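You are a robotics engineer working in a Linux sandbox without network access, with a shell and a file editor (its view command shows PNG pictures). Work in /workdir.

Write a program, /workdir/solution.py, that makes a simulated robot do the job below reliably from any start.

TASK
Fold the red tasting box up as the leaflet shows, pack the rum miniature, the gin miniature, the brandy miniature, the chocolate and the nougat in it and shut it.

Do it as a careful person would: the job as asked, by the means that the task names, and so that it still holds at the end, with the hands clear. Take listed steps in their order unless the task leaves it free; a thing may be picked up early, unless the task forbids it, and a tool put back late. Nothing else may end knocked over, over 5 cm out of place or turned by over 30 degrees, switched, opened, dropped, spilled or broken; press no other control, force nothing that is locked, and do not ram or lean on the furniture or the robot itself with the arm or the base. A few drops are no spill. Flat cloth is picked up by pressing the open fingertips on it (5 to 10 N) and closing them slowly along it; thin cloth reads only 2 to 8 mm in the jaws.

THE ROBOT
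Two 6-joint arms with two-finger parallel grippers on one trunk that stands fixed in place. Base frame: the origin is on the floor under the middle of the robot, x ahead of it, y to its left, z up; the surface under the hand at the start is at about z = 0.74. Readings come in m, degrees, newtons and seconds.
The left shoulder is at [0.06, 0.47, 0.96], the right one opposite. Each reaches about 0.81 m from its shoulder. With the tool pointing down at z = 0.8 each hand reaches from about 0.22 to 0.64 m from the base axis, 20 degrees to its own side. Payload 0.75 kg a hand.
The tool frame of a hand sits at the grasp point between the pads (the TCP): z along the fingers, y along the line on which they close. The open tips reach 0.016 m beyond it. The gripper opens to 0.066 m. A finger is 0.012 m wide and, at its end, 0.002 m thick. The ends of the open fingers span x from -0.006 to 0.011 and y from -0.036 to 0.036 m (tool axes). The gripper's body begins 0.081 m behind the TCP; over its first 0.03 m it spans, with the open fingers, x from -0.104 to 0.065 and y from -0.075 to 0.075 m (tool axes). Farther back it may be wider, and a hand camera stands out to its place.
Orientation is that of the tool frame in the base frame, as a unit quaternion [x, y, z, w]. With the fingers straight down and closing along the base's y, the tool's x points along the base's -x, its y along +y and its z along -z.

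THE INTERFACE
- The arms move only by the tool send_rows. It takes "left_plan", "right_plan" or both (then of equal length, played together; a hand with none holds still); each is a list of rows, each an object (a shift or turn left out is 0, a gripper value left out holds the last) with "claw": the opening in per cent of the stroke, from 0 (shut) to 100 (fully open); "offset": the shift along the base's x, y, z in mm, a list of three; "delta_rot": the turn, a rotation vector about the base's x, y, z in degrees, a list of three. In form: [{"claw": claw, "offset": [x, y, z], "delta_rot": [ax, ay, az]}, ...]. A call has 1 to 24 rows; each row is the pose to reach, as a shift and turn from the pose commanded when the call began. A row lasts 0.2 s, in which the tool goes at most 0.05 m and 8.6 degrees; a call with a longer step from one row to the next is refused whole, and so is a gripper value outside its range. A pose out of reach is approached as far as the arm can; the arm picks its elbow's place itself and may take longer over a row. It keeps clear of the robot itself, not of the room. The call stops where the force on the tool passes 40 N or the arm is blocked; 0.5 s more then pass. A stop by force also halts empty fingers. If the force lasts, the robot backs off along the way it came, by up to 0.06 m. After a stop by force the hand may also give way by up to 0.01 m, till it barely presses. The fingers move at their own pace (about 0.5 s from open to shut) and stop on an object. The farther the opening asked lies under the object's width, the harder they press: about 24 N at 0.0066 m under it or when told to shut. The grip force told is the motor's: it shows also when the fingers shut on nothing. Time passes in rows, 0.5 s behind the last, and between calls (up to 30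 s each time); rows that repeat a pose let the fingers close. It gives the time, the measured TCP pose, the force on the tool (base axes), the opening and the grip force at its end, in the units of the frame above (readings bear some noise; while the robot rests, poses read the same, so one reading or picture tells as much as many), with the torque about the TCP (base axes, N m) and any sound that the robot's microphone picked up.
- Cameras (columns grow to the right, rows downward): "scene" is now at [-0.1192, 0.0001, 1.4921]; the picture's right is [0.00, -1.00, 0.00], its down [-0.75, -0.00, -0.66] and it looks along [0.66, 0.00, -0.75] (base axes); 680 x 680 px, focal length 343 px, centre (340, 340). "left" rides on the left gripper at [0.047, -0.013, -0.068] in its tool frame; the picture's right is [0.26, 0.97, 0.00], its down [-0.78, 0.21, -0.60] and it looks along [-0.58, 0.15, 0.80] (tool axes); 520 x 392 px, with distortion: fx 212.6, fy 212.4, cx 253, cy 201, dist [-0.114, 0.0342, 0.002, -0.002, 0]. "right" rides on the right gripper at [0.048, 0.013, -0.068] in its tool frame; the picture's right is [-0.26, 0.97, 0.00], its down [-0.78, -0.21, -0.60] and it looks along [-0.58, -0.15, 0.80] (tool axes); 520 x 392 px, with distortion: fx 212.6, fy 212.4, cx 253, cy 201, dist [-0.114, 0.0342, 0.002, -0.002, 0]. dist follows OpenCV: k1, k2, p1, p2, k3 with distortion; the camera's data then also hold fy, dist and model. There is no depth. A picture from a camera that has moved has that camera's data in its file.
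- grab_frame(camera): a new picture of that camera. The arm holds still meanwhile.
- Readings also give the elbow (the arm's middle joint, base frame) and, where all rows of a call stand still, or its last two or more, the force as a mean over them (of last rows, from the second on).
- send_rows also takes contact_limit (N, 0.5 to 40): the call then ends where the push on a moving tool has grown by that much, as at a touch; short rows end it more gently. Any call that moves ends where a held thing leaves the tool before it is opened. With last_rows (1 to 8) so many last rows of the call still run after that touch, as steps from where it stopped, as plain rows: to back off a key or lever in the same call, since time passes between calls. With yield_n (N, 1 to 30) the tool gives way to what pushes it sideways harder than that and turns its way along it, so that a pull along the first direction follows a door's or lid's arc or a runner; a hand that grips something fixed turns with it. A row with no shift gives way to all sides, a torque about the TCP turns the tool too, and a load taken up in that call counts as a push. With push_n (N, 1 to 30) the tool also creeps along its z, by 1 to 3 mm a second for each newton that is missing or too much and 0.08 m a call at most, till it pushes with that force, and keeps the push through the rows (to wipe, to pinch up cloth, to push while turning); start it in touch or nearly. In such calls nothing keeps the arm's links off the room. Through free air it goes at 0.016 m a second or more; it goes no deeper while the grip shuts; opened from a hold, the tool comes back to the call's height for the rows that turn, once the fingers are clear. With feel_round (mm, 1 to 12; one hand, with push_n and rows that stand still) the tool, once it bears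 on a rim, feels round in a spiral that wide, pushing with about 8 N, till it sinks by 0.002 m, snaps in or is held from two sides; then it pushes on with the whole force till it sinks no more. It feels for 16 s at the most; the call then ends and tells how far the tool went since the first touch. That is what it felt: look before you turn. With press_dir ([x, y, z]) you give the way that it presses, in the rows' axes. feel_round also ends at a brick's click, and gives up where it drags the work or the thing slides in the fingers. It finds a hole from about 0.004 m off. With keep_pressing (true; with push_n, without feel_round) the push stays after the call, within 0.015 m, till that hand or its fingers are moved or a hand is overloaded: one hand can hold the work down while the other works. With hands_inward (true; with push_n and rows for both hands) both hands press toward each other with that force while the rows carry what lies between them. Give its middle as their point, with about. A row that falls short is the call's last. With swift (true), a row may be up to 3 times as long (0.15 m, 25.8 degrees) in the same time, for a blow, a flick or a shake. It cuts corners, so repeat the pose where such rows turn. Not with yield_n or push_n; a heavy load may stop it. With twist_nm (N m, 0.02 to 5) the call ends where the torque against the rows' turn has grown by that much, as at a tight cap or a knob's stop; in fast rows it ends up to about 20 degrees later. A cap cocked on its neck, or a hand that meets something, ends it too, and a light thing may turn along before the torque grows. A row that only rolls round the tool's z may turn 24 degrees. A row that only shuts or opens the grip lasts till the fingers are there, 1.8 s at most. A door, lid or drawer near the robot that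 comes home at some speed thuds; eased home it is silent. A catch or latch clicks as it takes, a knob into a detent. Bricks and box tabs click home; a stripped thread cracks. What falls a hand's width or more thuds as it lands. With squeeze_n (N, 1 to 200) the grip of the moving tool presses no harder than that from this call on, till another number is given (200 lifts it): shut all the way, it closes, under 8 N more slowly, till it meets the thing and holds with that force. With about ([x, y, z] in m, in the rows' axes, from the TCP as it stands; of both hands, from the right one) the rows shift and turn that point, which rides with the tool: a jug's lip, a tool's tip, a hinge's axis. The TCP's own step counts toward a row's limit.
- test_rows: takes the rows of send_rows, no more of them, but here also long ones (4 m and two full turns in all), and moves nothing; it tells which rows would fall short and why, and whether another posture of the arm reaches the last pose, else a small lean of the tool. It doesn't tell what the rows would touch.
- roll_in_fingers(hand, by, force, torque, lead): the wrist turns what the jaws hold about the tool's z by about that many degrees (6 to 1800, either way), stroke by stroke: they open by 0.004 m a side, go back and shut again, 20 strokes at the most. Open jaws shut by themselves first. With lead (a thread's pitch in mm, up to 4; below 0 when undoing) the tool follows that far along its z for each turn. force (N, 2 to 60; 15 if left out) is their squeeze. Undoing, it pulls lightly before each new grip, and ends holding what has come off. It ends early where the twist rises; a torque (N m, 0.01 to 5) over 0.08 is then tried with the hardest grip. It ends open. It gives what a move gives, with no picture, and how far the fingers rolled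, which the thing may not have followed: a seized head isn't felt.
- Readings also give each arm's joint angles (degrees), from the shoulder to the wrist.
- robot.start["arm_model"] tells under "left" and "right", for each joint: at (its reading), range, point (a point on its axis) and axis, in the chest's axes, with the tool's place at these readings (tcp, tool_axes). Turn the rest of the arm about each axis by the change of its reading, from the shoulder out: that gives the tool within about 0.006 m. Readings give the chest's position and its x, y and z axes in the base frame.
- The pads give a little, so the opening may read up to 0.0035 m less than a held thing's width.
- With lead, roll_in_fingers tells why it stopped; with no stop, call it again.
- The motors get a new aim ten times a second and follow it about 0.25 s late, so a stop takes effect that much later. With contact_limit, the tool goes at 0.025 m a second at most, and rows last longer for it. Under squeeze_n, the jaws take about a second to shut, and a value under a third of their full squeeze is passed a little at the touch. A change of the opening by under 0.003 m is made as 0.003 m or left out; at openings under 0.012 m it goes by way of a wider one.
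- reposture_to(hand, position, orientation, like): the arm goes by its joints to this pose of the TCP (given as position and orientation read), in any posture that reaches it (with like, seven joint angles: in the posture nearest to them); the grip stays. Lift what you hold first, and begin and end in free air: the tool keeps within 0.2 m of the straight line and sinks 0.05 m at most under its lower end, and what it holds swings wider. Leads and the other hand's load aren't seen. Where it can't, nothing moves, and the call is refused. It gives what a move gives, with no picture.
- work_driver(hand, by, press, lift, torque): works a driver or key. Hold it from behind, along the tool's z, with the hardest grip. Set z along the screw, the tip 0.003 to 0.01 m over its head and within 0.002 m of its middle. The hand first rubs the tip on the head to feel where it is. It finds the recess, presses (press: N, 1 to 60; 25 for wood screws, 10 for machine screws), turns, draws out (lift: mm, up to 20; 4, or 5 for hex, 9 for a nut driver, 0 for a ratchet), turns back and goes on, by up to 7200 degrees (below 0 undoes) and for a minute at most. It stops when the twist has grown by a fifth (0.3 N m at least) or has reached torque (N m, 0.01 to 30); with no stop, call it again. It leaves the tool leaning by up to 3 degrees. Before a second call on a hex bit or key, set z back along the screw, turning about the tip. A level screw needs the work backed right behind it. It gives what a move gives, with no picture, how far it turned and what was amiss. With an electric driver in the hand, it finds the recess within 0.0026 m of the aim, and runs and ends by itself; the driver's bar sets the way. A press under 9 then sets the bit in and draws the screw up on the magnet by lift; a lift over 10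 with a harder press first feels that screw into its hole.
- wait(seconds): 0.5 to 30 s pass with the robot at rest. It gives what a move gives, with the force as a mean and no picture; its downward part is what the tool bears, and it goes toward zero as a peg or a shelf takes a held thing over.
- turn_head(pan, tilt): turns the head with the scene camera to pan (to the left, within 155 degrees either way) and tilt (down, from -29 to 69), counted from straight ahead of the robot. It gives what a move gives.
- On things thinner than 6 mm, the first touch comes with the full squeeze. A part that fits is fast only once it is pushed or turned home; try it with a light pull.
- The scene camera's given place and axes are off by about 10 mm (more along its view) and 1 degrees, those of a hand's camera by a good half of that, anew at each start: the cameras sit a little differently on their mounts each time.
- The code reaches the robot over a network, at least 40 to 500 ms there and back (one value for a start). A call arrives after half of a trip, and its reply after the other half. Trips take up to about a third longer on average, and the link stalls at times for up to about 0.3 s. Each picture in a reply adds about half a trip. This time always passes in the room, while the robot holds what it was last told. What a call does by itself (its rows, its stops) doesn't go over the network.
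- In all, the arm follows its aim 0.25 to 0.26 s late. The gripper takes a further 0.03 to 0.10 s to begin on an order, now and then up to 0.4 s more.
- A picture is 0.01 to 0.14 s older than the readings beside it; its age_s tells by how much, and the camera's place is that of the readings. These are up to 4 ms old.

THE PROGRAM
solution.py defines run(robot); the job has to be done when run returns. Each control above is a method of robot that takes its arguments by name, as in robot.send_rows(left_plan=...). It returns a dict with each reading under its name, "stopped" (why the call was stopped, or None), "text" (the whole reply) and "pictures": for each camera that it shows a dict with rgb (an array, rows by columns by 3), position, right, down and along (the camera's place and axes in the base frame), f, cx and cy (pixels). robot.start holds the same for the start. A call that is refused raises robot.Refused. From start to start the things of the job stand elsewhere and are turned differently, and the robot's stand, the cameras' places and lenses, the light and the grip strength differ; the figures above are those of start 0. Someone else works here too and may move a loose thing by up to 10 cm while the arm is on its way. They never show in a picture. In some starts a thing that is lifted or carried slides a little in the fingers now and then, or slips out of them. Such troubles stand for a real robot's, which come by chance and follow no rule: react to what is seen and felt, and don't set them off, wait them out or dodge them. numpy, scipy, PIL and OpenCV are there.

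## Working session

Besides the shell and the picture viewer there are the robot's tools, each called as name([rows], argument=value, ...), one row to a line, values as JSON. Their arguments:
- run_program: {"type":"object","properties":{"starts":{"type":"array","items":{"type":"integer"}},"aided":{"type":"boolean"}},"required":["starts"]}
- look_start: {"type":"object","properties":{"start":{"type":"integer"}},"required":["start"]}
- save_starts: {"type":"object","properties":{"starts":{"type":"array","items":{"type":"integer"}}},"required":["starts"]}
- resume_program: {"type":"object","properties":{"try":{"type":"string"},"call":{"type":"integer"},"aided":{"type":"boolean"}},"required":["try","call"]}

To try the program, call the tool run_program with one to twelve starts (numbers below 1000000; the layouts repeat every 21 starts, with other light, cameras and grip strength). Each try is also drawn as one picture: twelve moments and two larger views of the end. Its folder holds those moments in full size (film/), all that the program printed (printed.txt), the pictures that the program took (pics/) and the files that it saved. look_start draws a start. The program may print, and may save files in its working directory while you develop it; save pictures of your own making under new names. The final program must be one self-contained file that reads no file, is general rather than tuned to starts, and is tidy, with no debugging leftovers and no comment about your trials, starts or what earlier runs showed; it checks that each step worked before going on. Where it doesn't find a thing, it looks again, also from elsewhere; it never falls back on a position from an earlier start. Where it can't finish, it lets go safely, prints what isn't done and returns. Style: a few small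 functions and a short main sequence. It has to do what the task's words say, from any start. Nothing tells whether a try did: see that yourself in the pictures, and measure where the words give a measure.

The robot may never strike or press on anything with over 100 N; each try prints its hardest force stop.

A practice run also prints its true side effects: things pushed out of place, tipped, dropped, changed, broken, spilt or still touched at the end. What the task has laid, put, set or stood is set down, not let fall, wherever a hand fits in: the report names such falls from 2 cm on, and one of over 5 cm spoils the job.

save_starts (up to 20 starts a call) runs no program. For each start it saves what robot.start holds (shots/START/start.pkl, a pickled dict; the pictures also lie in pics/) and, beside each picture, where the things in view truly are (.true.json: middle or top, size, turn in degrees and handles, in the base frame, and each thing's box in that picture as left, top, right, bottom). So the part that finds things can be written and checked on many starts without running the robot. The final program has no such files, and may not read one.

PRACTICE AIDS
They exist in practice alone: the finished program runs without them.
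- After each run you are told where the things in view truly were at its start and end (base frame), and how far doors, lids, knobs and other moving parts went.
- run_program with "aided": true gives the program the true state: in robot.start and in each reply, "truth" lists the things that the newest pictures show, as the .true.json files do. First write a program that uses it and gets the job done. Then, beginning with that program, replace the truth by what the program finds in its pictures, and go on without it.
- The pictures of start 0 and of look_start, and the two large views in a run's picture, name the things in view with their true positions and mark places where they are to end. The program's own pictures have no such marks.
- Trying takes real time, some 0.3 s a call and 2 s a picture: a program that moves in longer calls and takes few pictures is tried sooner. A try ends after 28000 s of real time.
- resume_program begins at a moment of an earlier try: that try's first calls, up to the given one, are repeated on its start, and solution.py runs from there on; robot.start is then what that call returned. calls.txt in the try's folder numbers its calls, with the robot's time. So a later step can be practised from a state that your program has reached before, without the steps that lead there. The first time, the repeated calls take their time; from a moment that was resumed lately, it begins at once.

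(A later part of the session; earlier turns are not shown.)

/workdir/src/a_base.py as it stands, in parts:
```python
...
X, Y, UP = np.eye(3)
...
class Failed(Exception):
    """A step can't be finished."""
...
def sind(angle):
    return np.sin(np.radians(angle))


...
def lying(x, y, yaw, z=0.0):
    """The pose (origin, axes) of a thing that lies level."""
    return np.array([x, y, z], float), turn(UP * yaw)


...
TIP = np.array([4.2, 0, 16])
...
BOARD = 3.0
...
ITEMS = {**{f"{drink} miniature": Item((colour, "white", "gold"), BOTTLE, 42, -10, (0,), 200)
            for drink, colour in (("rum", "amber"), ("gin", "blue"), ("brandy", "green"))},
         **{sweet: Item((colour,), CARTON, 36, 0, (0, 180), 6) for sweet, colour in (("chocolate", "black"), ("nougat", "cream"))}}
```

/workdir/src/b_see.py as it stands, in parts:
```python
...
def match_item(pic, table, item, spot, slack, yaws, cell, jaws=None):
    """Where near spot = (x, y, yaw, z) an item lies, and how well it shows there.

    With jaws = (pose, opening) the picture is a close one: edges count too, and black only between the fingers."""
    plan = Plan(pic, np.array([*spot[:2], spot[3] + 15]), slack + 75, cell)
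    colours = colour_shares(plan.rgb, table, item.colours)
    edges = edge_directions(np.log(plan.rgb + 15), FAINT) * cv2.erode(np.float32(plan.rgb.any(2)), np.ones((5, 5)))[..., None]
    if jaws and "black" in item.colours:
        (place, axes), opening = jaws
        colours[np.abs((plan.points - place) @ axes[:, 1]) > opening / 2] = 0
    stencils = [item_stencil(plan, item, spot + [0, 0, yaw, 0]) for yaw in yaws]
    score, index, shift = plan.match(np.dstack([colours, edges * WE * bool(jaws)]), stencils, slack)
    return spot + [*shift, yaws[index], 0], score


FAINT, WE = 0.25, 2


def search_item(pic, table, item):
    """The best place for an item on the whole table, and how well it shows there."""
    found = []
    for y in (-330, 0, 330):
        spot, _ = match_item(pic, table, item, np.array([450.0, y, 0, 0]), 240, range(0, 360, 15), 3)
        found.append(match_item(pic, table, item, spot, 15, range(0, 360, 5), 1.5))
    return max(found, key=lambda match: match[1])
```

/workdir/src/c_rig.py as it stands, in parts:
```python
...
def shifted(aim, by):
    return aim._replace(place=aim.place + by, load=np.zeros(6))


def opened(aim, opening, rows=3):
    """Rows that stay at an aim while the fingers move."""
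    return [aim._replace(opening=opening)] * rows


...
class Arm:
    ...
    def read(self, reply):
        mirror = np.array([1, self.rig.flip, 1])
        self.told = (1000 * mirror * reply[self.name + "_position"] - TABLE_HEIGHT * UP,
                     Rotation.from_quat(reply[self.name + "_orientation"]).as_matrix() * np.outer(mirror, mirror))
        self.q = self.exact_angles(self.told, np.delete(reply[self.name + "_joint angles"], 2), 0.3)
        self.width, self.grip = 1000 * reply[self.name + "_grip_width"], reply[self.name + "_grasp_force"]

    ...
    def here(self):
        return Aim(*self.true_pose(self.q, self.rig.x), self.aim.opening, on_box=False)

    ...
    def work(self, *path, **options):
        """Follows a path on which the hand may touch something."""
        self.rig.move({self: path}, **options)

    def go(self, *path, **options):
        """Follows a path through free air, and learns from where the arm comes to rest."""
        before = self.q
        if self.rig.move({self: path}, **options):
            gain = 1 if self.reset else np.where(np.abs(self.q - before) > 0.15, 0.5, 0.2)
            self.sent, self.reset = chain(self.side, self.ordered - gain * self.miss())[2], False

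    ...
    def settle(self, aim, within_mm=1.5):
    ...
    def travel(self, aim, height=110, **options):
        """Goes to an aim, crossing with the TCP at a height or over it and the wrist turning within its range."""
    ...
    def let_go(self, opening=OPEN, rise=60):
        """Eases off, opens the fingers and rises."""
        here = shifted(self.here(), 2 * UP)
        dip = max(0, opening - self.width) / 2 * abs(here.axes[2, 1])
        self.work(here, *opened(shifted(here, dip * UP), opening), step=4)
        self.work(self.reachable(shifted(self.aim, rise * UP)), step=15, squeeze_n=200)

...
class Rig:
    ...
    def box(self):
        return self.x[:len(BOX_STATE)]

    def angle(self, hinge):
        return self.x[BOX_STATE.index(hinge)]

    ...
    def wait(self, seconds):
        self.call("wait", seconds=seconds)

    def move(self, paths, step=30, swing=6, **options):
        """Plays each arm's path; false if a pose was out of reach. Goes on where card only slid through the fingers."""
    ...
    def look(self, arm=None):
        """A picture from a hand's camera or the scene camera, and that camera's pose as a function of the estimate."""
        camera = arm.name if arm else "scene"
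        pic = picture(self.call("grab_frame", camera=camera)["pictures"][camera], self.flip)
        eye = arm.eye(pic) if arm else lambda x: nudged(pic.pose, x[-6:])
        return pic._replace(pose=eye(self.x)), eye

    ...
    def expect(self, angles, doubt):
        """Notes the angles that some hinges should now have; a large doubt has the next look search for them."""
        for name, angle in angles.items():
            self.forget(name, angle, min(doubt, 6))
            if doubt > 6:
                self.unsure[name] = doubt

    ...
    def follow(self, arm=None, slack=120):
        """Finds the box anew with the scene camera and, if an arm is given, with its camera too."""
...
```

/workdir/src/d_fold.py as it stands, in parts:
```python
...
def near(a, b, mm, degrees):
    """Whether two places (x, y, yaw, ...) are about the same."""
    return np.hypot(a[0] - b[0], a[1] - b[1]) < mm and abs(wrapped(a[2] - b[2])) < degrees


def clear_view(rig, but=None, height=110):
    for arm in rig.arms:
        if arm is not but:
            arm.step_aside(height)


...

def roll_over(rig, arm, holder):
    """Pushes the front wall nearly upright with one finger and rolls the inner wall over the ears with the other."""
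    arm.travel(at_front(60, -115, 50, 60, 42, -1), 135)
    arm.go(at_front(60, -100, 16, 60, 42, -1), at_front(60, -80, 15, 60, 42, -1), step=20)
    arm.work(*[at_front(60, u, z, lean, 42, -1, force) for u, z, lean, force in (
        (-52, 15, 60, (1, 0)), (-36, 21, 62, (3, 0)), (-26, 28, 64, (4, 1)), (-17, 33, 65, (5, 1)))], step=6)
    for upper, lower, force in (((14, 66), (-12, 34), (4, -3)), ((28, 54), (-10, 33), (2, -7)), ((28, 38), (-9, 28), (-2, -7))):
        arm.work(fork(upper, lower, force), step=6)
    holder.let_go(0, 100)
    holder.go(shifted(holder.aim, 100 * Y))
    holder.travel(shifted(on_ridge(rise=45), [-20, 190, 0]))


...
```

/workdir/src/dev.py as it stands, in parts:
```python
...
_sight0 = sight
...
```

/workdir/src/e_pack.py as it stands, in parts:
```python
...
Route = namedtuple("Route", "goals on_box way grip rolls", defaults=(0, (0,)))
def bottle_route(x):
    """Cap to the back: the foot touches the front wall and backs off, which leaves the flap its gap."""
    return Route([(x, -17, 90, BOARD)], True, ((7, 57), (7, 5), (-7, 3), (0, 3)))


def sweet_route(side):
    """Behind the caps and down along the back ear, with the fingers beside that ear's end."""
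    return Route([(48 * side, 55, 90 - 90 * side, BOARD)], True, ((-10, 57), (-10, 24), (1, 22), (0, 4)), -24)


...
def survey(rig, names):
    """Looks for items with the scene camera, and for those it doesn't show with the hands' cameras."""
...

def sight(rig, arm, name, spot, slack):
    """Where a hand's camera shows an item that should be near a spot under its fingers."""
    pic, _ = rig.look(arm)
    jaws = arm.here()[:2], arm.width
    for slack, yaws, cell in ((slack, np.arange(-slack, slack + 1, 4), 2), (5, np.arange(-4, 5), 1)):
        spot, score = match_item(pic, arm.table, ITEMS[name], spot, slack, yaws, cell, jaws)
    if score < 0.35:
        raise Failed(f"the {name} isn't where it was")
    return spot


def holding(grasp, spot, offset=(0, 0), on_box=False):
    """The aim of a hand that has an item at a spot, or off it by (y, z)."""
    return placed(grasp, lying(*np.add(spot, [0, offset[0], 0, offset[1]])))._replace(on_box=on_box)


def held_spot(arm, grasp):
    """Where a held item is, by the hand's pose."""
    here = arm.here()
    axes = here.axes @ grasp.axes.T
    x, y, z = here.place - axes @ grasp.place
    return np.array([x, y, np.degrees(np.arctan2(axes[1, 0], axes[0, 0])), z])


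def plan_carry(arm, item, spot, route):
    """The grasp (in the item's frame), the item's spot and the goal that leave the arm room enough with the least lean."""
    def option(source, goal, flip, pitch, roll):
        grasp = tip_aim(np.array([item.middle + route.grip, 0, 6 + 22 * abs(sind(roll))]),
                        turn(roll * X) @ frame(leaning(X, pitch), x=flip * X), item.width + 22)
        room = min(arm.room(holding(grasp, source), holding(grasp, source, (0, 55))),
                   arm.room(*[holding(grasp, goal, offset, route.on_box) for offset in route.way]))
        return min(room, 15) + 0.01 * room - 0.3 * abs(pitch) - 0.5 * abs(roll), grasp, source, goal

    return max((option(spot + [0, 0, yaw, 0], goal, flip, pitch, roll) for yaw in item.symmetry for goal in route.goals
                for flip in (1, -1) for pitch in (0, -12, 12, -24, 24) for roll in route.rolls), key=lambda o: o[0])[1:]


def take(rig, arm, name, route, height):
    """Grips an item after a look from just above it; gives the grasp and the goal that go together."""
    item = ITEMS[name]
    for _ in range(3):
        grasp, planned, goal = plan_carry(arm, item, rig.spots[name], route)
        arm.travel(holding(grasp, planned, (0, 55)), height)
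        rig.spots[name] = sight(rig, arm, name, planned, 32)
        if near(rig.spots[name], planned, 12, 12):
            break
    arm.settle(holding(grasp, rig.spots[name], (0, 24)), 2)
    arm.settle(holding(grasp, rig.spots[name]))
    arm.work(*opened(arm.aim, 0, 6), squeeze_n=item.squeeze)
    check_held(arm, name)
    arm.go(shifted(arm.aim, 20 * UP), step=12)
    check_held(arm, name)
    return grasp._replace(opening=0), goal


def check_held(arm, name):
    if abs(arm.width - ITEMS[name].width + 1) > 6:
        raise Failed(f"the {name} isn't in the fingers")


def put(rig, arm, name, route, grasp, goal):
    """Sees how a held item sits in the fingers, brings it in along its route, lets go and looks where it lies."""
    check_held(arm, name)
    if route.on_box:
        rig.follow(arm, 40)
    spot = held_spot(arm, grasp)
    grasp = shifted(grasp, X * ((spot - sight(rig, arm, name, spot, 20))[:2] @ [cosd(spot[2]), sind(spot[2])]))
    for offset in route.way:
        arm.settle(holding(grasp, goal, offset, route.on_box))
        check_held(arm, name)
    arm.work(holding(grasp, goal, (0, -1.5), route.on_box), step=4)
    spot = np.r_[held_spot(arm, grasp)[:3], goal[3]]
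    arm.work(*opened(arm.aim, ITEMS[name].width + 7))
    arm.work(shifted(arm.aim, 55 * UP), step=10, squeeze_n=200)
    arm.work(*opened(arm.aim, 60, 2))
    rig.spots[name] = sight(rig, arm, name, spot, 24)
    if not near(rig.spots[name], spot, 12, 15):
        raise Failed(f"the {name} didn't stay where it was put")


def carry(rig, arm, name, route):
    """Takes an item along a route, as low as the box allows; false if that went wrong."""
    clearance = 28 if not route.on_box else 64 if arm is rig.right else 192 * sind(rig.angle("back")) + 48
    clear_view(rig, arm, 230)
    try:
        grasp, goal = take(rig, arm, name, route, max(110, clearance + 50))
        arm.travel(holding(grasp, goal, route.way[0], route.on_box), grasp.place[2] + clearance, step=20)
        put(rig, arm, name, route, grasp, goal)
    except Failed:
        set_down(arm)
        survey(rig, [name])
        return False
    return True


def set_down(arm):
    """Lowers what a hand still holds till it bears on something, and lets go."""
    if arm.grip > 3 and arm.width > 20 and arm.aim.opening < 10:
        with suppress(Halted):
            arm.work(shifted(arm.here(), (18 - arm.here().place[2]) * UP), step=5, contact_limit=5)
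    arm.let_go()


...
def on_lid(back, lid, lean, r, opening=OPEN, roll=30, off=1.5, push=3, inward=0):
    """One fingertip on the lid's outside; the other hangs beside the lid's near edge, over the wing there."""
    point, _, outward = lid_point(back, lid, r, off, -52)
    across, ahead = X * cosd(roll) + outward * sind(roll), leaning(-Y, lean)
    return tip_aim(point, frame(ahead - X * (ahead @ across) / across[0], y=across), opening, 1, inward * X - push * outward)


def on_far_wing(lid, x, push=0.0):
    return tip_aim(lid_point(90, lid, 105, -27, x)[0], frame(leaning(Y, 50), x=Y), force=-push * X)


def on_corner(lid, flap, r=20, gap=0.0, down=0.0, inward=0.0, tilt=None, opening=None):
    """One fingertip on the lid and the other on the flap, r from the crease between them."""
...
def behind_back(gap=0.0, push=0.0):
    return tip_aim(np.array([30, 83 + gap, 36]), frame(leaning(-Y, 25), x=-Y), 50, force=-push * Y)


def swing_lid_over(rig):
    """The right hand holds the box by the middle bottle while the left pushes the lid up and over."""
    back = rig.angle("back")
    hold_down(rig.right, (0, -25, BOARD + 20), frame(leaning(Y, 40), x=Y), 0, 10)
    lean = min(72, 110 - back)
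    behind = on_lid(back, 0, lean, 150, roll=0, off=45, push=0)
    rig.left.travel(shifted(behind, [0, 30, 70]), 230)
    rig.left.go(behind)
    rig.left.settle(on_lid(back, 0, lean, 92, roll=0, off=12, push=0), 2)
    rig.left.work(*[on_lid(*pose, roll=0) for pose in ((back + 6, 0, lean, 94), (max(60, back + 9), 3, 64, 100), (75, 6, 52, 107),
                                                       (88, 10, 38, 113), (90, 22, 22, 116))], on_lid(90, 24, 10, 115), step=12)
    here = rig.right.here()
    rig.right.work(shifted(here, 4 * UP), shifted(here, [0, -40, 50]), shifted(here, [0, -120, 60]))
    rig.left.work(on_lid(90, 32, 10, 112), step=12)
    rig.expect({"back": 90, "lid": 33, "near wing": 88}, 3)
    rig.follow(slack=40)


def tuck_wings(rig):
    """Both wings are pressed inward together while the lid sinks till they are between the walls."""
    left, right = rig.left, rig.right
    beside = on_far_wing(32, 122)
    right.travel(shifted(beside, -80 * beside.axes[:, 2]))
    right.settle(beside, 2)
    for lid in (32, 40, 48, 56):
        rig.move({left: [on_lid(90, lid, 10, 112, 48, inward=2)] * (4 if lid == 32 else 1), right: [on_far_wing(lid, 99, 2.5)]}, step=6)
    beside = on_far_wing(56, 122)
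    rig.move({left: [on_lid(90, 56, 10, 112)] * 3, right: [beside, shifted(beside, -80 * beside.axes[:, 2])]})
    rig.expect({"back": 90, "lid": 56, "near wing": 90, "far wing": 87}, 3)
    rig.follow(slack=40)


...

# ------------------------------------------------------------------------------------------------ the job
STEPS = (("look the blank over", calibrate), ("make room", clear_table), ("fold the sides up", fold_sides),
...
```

View /workdir/v/a.png

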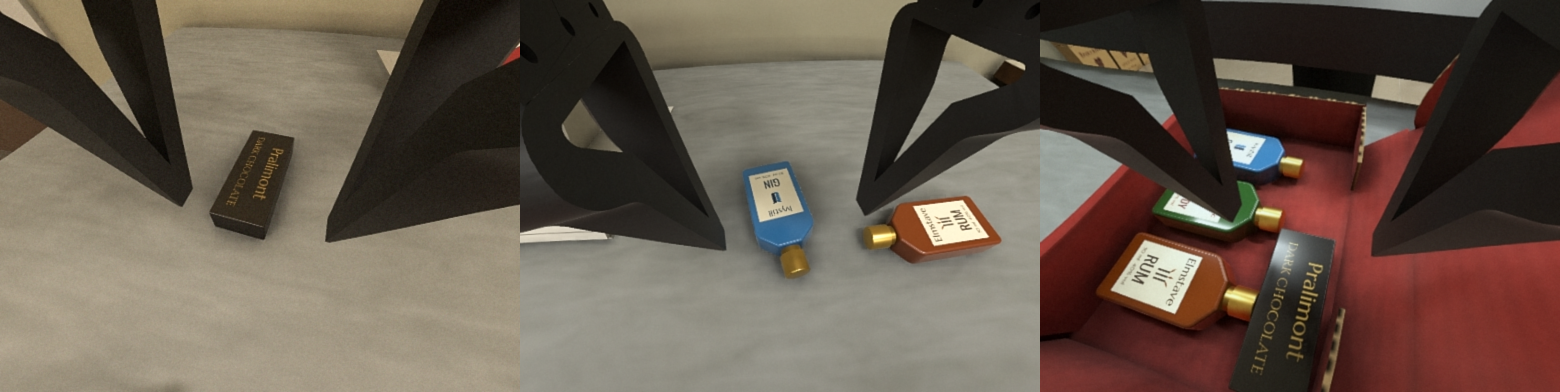

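```bash
cd /workdir && cp -r src old/src_081 && python3 - <<'E'
s=open('/workdir/src/b_see.py').read()
s=s.replace('''FAINT, WE = 0.25, 2


''','').replace("FAINT)","0.25)").replace("edges * WE * bool(jaws)","edges * (2 if jaws else 0)")
s=s.replace("\n\n\n\ndef search_item","\n\n\ndef search_item")
open('/workdir/src/b_see.py','w').write(s)

s=open('/workdir/src/e_pack.py').read()
def rep(a,b):
    global s
    assert s.count(a)==1,(s.count(a),a)
    s=s.replace(a,b)
rep("Route([(x, -17, 90, BOARD)], True, ((7, 57), (7, 5), (-7, 3), (0, 3)))","Route([(x, -14.5, 90, BOARD)], True, ((4.5, 57), (4.5, 5), (-9.5, 3), (-2.5, 3)))")
rep("Route([(48 * side, 55, 90 - 90 * side, BOARD)], True, ((-10, 57), (-10, 24), (1, 22), (0, 4)), -24)","Route([(47.5 * side, 53.5, 90 - 90 * side, BOARD)], True, ((-8.5, 57), (-8.5, 24), (2.5, 22), (1.5, 4)), -24)")
a=s.index("def sight("); b=s.index("def holding(")
s=s[:a]+'''def sight(rig, arm, name, spot):
    """Where a hand's camera shows an item that should be near a spot; in the box it may lie on another."""
    pic, _ = rig.look(arm)

    def match(spot):
        for slack, yaws, cell in ((32, np.arange(-32, 33, 4), 2), (5, np.arange(-4, 5), 1)):
            spot, score = match_item(pic, arm.table, ITEMS[name], spot, slack, yaws, cell, (arm.here()[:2], arm.width))
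        return spot, score

    in_box = rig.angle("back") > 20 and near(spot, rig.box, 125, 360)
    spot, score = max((match(np.r_[spot[:3], z]) for z in ((BOARD, BOARD + 20) if in_box else (0,))), key=lambda m: m[1])
    if score < 0.7:
        raise Failed(f"the {name} isn't where it was")
    return spot


'''+s[b:]
a=s.index("def held_spot("); b=s.index("def plan_carry(")
s=s[:a]+'''def goal_in_room(rig, route, goal):
    origin, axes = lying(*rig.box[:3] * route.on_box)
    return np.r_[(origin + axes @ [*goal[:2], 0])[:2], goal[2] + rig.box[2] * route.on_box, goal[3]]


'''+s[b:]
a=s.index("def take("); b=s.index("def carry(")
s=s[:a]+'''def check_held(arm, name):
    if abs(arm.width - ITEMS[name].width + 1) > 6:
        raise Failed(f"the {name} isn't in the fingers")


def lift(arm, name, grasp, spot):
    arm.settle(holding(grasp, spot, (0, 24)), 2)
    arm.settle(holding(grasp, spot))
    arm.work(*opened(arm.aim, 0, 6), squeeze_n=ITEMS[name].squeeze)
    check_held(arm, name)
    arm.go(shifted(arm.aim, 20 * UP), step=12)
    check_held(arm, name)


def take(rig, arm, name, route, height):
    """Lifts an item after a look from just above it; gives the grasp and the goal that go together."""
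    for _ in range(3):
        grasp, planned, goal = plan_carry(arm, ITEMS[name], rig.spots[name], route)
        arm.travel(holding(grasp, planned, (0, 55)), height)
        rig.spots[name] = sight(rig, arm, name, planned)
        if near(rig.spots[name], planned, 12, 12):
            break
    lift(arm, name, grasp, rig.spots[name])
    return grasp._replace(opening=0), goal


def put(rig, arm, name, route, grasp, goal):
    """Brings a held item in along its route, lets go and looks where it lies."""
    check_held(arm, name)
    if route.on_box:
        rig.follow(arm, 40)
    for offset in route.way:
        arm.settle(holding(grasp, goal, offset, route.on_box))
        check_held(arm, name)
    arm.work(holding(grasp, goal, (route.way[-1][0], -1.5), route.on_box), step=4)
    arm.work(*opened(arm.aim, ITEMS[name].width + 7))
    arm.work(shifted(arm.aim, 55 * UP), step=10, squeeze_n=200)
    arm.work(*opened(arm.aim, 60, 2))
    if route.on_box:
        rig.follow(slack=40)
    rig.spots[name] = sight(rig, arm, name, goal_in_room(rig, route, goal))


'''+s[b:]
a=s.index("def carry("); b=s.index("def set_down(")
s=s[:a]+'''def carry(rig, arm, name, route):
    """Takes an item along a route, as low as the box allows, and anew where it ends amiss; false if that went wrong."""
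    clearance = 28 if not route.on_box else 64 if arm is rig.right else 192 * sind(rig.angle("back")) + 48
    clear_view(rig, arm, 230)
    with suppress(Failed):
        grasp, goal = take(rig, arm, name, route, max(110, clearance + 50))
        arm.travel(holding(grasp, goal, route.way[0], route.on_box), grasp.place[2] + clearance, step=20)
        for mm in (4.5, 5.5, 8, 8):
            put(rig, arm, name, route, grasp, goal)
            if near(rig.spots[name], goal_in_room(rig, route, goal), mm, 10) and rig.spots[name][3] == goal[3]:
                return True
            lift(arm, name, grasp._replace(opening=ITEMS[name].width + 8), rig.spots[name])
            arm.go(shifted(arm.aim, (route.way[0][1] - 20) * UP), step=12)
    set_down(arm)
    survey(rig, [name])
    return False


'''+s[b:]
open('/workdir/src/e_pack.py','w').write(s)
s=open('/workdir/src/dev.py').read()
s=s.replace("def sight(rig, arm, name, spot, slack):\n    try: s = _sight0(rig, arm, name, spot, slack)","def sight(rig, arm, name, spot):\n    try: s = _sight0(rig, arm, name, spot)")
open('/workdir/src/dev.py','w').write(s)
E
sed -n '/^def carry/,/^def out_of/p' src/e_pack.py; python3 sm.py 080 | cut -c1-200 | head -120
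```

```text
def carry(rig, arm, name, route):
    """Takes an item along a route, as low as the box allows, and anew where it ends amiss; false if that went wrong."""
    clearance = 28 if not route.on_box else 64 if arm is rig.right else 192 * sind(rig.angle("back")) + 48
    clear_view(rig, arm, 230)
    with suppress(Failed):
        grasp, goal = take(rig, arm, name, route, max(110, clearance + 50))
        arm.travel(holding(grasp, goal, route.way[0], route.on_box), grasp.place[2] + clearance, step=20)
        for mm in (4.5, 5.5, 8, 8):
            put(rig, arm, name, route, grasp, goal)
            if near(rig.spots[name], goal_in_room(rig, route, goal), mm, 10) and rig.spots[name][3] == goal[3]:
                return True
            lift(arm, name, grasp._replace(opening=ITEMS[name].width + 8), rig.spots[name])
            arm.go(shifted(arm.aim, (route.way[0][1] - 20) * UP), step=12)
    set_down(arm)
    survey(rig, [name])
    return False


def set_down(arm):
    """Lowers what a hand still holds till it bears on something, and lets go."""
    if arm.grip > 3 and arm.width > 20 and arm.aim.opening < 10:
        with suppress(Halted):
            arm.work(shifted(arm.here(), (18 - arm.here().place[2]) * UP), step=5, contact_limit=5)
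    arm.let_go()


def out_of_the_way(spot):
## 080_start0 FAILED shut the box 862 the lid won't stay shut 0@0 1@35 2@112 3@298 4@363 5@464 6@600 7@627 8@818 fr89 ri90 ba50 li48 fl82 nbe88 nw82 fbe88 fw83 real 1721s (moves 1557 pics 116)
[0] [1] t u t u t u t u [2] b b b b b b p p b O b p p b p p O [3] b e [4] p p O rf ro L <455 click, click> [5] p p p O p p O b p p O [6] b [7] t u t u t u t u t u t u t u [8] sw tw tf !862:shut:the li
## 080_start1 DONE 0@0 1@35 2@100 3@230 4@294 5@390 6@557 7@582 8@752 fr90 ri80 in99 ba90 fl88 nbe90 fbe90 real 1482s (moves 1350 pics 90)
[0] [1] t u t u t u [2] b p p O b p p p b O [3] b e [4] p p O rf ro L <384 click, click> [5] p p p p O p p b O b p p O [6] b [7] t u t !627:check_held:the gin miniature isn't in the fingers u t u t u 
## 080_start13 DONE 0@0 1@35 2@114 3@216 4@282 5@382 6@507 7@532 8@682 fr89 ri87 in92 ba90 nbe90 fbe90 real 1385s (moves 1267 pics 81)
[0] [1] t u t u t u t u [2] b p p O b p p O [3] b e [4] p p O rf ro L <373 click, click> [5] p p O p p O b p p O [6] b [7] t u t u t u t u t u [8] sw tw tf
## 080_start2 DONE 0@0 1@35 2@130 3@255 4@318 5@410 6@585 7@611 8@770 fr90 ri81 in98 ba90 fbe90 real 1622s (moves 1474 pics 106)
[0] [1] t u t u t u t u t u [2] b b p p O b p p p O [3] b e [4] p p O rf ro L <404 click, click> [5] p p p p b O p p O b p p O [6] b [7] t u t u t u t u t !738:sight:the nougat isn't where it was nosi
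## 080_start5 FAILED roll the front wall over 513 the inner wall's tabs won't click into their slots 0@0 1@35 2@104 3@226 4@288 ri11 in82 nbe87 nw1 fbe88 real 1170s (moves 1063 pics 79)
[0] [1] t u t u t u t u [2] b p p b O b p p p O [3] b e [4] p p O rf ro L !395:work:(left hand):  41 N  b OOR427(l) ro L !467:work:(left hand):  40 N  !478:work:(left hand):  41 N  !490:work:(left han
## 080_start9 DONE 0@0 1@35 2@132 3@251 4@314 5@416 6@559 7@586 8@767 fr89 ri88 in91 ba90 nbe90 fbe90 real 1463s (moves 1340 pics 83)
[0] [1] t !43:check_held:the brandy miniature isn't in the fingers u t u t u t !106:check_held:the chocolate isn't in the fingers u [2] b p p O b p p p O [3] b e [4] p p O rf ro L <409 click, click> [
```

```bash
cd /workdir && python3 - <<'E'
s=open('/workdir/src/e_pack.py').read()
a=s.index("def tuck_wings("); b=s.index("# ------------------------------------------------------------------------------------------------ the job")
s=s[:a]+'''def lid_under(rig, arm):
    """The lid's angle, from the place of the fingertip that bears on it."""
    here, (origin, axes) = arm.here(), lying(*rig.box[:3])
    _, y, z = (here.place + here.axes @ (TIP + Y * arm.width / 2) - origin) @ axes
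    return np.degrees(np.arctan2(76.5 - y, z - 50))


def tuck_wings(rig):
    """Both wings are pressed inward together while the lid sinks till they are between the walls; true if it did."""
    left, right = rig.left, rig.right
    left.work(on_lid(90, 32, 10, 112), step=12)
    rig.expect({"back": 90, "lid": 33, "near wing": 88}, 3)
    rig.follow(slack=40)
    beside = on_far_wing(32, 122)
    right.travel(shifted(beside, -80 * beside.axes[:, 2]))
    right.settle(beside, 2)
    for lid in (32, 32, 32, 32, 40, 48, 56):
        rig.move({left: [on_lid(90, lid, 10, 112, 48, inward=2)], right: [on_far_wing(lid, 99, 2.5)]}, step=6)
    beside = on_far_wing(56, 122)
    rig.move({left: [on_lid(90, 56, 10, 112)] * 3, right: [beside, shifted(beside, -80 * beside.axes[:, 2])]})
    rig.expect({"back": 90, "lid": 56, "near wing": 90, "far wing": 87}, 3)
    rig.follow(slack=40)
    return lid_under(rig, left) > 49


def hand_lid_over(rig):
    """The right hand takes the lid by its corner, and the left goes behind the back wall."""
    left, right = rig.left, rig.right
    ready = on_corner(56, 81, gap=6)
    right.travel(shifted(ready, -60 * ready.axes[:, 2]))
    right.settle(ready, 2)
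    right.work(on_corner(58, 78, down=2), step=4)
    left.work(shifted(left.here(), [0, 30, 40]))
    left.travel(shifted(behind_back(30), 80 * UP))
    left.go(behind_back(20))
    rig.follow(slack=40)
    left.settle(behind_back(4), 2)
    left.work(behind_back())


def tuck_flap(rig):
    """Bends the flap in behind the front wall and presses the lid down; true if it went home."""
    left, right = rig.left, rig.right
    right.work(on_corner(64, 81, down=2), step=6)
    rig.move({right: [on_corner(66, 117, down=2, inward=4)] * 4, left: [behind_back(push=4)]}, step=4)
    right.work(*[on_corner(lid, flap, 18, down=3, inward=4) for lid, flap in ((71, 117), (76, 113), (79, 106))], step=4)
    rig.move({right: [on_corner(80, 95, down=4, tilt=15, opening=35), on_corner(80, 95, down=4, tilt=0, opening=45)],
              left: [behind_back()]}, step=4)
    right.work(*[on_corner(lid, 90, down=f, tilt=0, opening=45) for lid, f in ((85, 5), (90, 6), (90, 11))], step=4)
    rig.wait(3)
    if lid_under(rig, right) > 87:
        return True
    right.work(on_corner(62, 81, tilt=0, opening=45), on_corner(60, 70, gap=2), step=6)
    return False


def shut(rig):
    swing_lid_over(rig)
    if not any(tuck_wings(rig) for _ in range(3)):
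        raise Failed("the wings won't go in")
    hand_lid_over(rig)
    if not any(tuck_flap(rig) for _ in range(3)):
        raise Failed("the flap won't go in")
    rig.left.work(behind_back(30), shifted(behind_back(120), 100 * UP))
    rig.right.let_go(45)
    clear_view(rig, height=150)
    rig.expect({"lid": 90}, 25)
    rig.expect({"flap": 88}, 3)
    rig.follow()
    if rig.angle("lid") < 84:
        raise Failed("the lid won't stay shut")


'''+s[b:]
old='''    rig.left.work(on_lid(90, 32, 10, 112), step=12)
    rig.expect({"back": 90, "lid": 33, "near wing": 88}, 3)
    rig.follow(slack=40)


def lid_under'''
assert old in s
s=s.replace(old,'''

def lid_under''')
old='''    for lid in (32, 32, 32, 32, 40, 48, 56):
        rig.move({left: [on_lid(90, lid, 10, 112, 48, inward=2)], right: [on_far_wing(lid, 99, 2.5)]}, step=6)
'''
s=s.replace(old,'''    for lid, rows in ((32, 4), (40, 1), (48, 1), (56, 1)):
        rig.move({left: [on_lid(90, lid, 10, 112, 48, inward=2)] * rows, right: [on_far_wing(lid, 99, 2.5)]}, step=6)
''')
open('/workdir/src/e_pack.py','w').write(s)
s=open('/workdir/src/d_fold.py').read()
s=s.replace("def roll_over(rig, arm, holder):","def roll_over(arm, holder):").replace("roll_over(rig, arm, holder)","roll_over(arm, holder)")
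open('/workdir/src/d_fold.py','w').write(s)
E
./mk && cat sm.py
```

```text
"""python3 sm.py RUN : per start, the stage lengths, failures, retries."""
import sys,glob,re,collections
for f in sorted(glob.glob(f'runs/{int(sys.argv[1]):03d}_*/trace.txt')):
    L=open(f).read().split('\n'); print('##',f.split('/')[1],open(f.replace('trace','printed')).read().strip().replace('\n',' ')[-210:])
    k=0; cnt=collections.Counter(); last=None; seq=[]
    for l in L:
        w=l.split()
        if not w: continue
        if w[0]=='=====': seq.append(f'\n   [{w[1]}]'); last=None; continue
        if len(w)>1 and w[1]=='FAILED': seq.append(f'!{w[0]}:{w[2].split("<")[0]}:'+re.sub(r'stopped in row \d+ |\(the read.*|the force on the tool passed its limit at|; the comm.*','',' '.join(w[3:]))[:48]); continue
        if 'out of reach' in l and last!='oor': seq.append(f'OOR{w[0]}({re.search(r"(left|right) hand out",l)[1][0]})'); last='oor'; continue
        if 'heard' in l: seq.append(f'<{w[0]} '+re.search('heard: ([a-z, ]*)',l)[1]+'>')
        if len(w)>1 and w[1]=='SIGHT' and w[2]=='none': seq.append(f'nosight{w[0]}')
        if len(w)>1:
            for key,ch in (('prise','p'),('overbend','O'),('fold_ear<','e'),('raise_front','rf'),('roll_over','ro'),('latch','L'),('take','t'),('put','u'),('swing','sw'),('tuck_w','tw'),('tuck_f','tf'),('bring','b')):
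                if key in w[1] or (key=='fold_ear<' and w[1].endswith('fold_ear')):
                    if ch=='b' and not w[1].startswith('bring') : break
                    if last!=ch and 'out of reach' not in l: seq.append(ch); last=ch
                    break
            else:
                if w[1]=='FIT' and last in('p','O','b'): last=None
    print(' '.join(seq).replace('\n    [0] ','').replace('\n   ',''))
```

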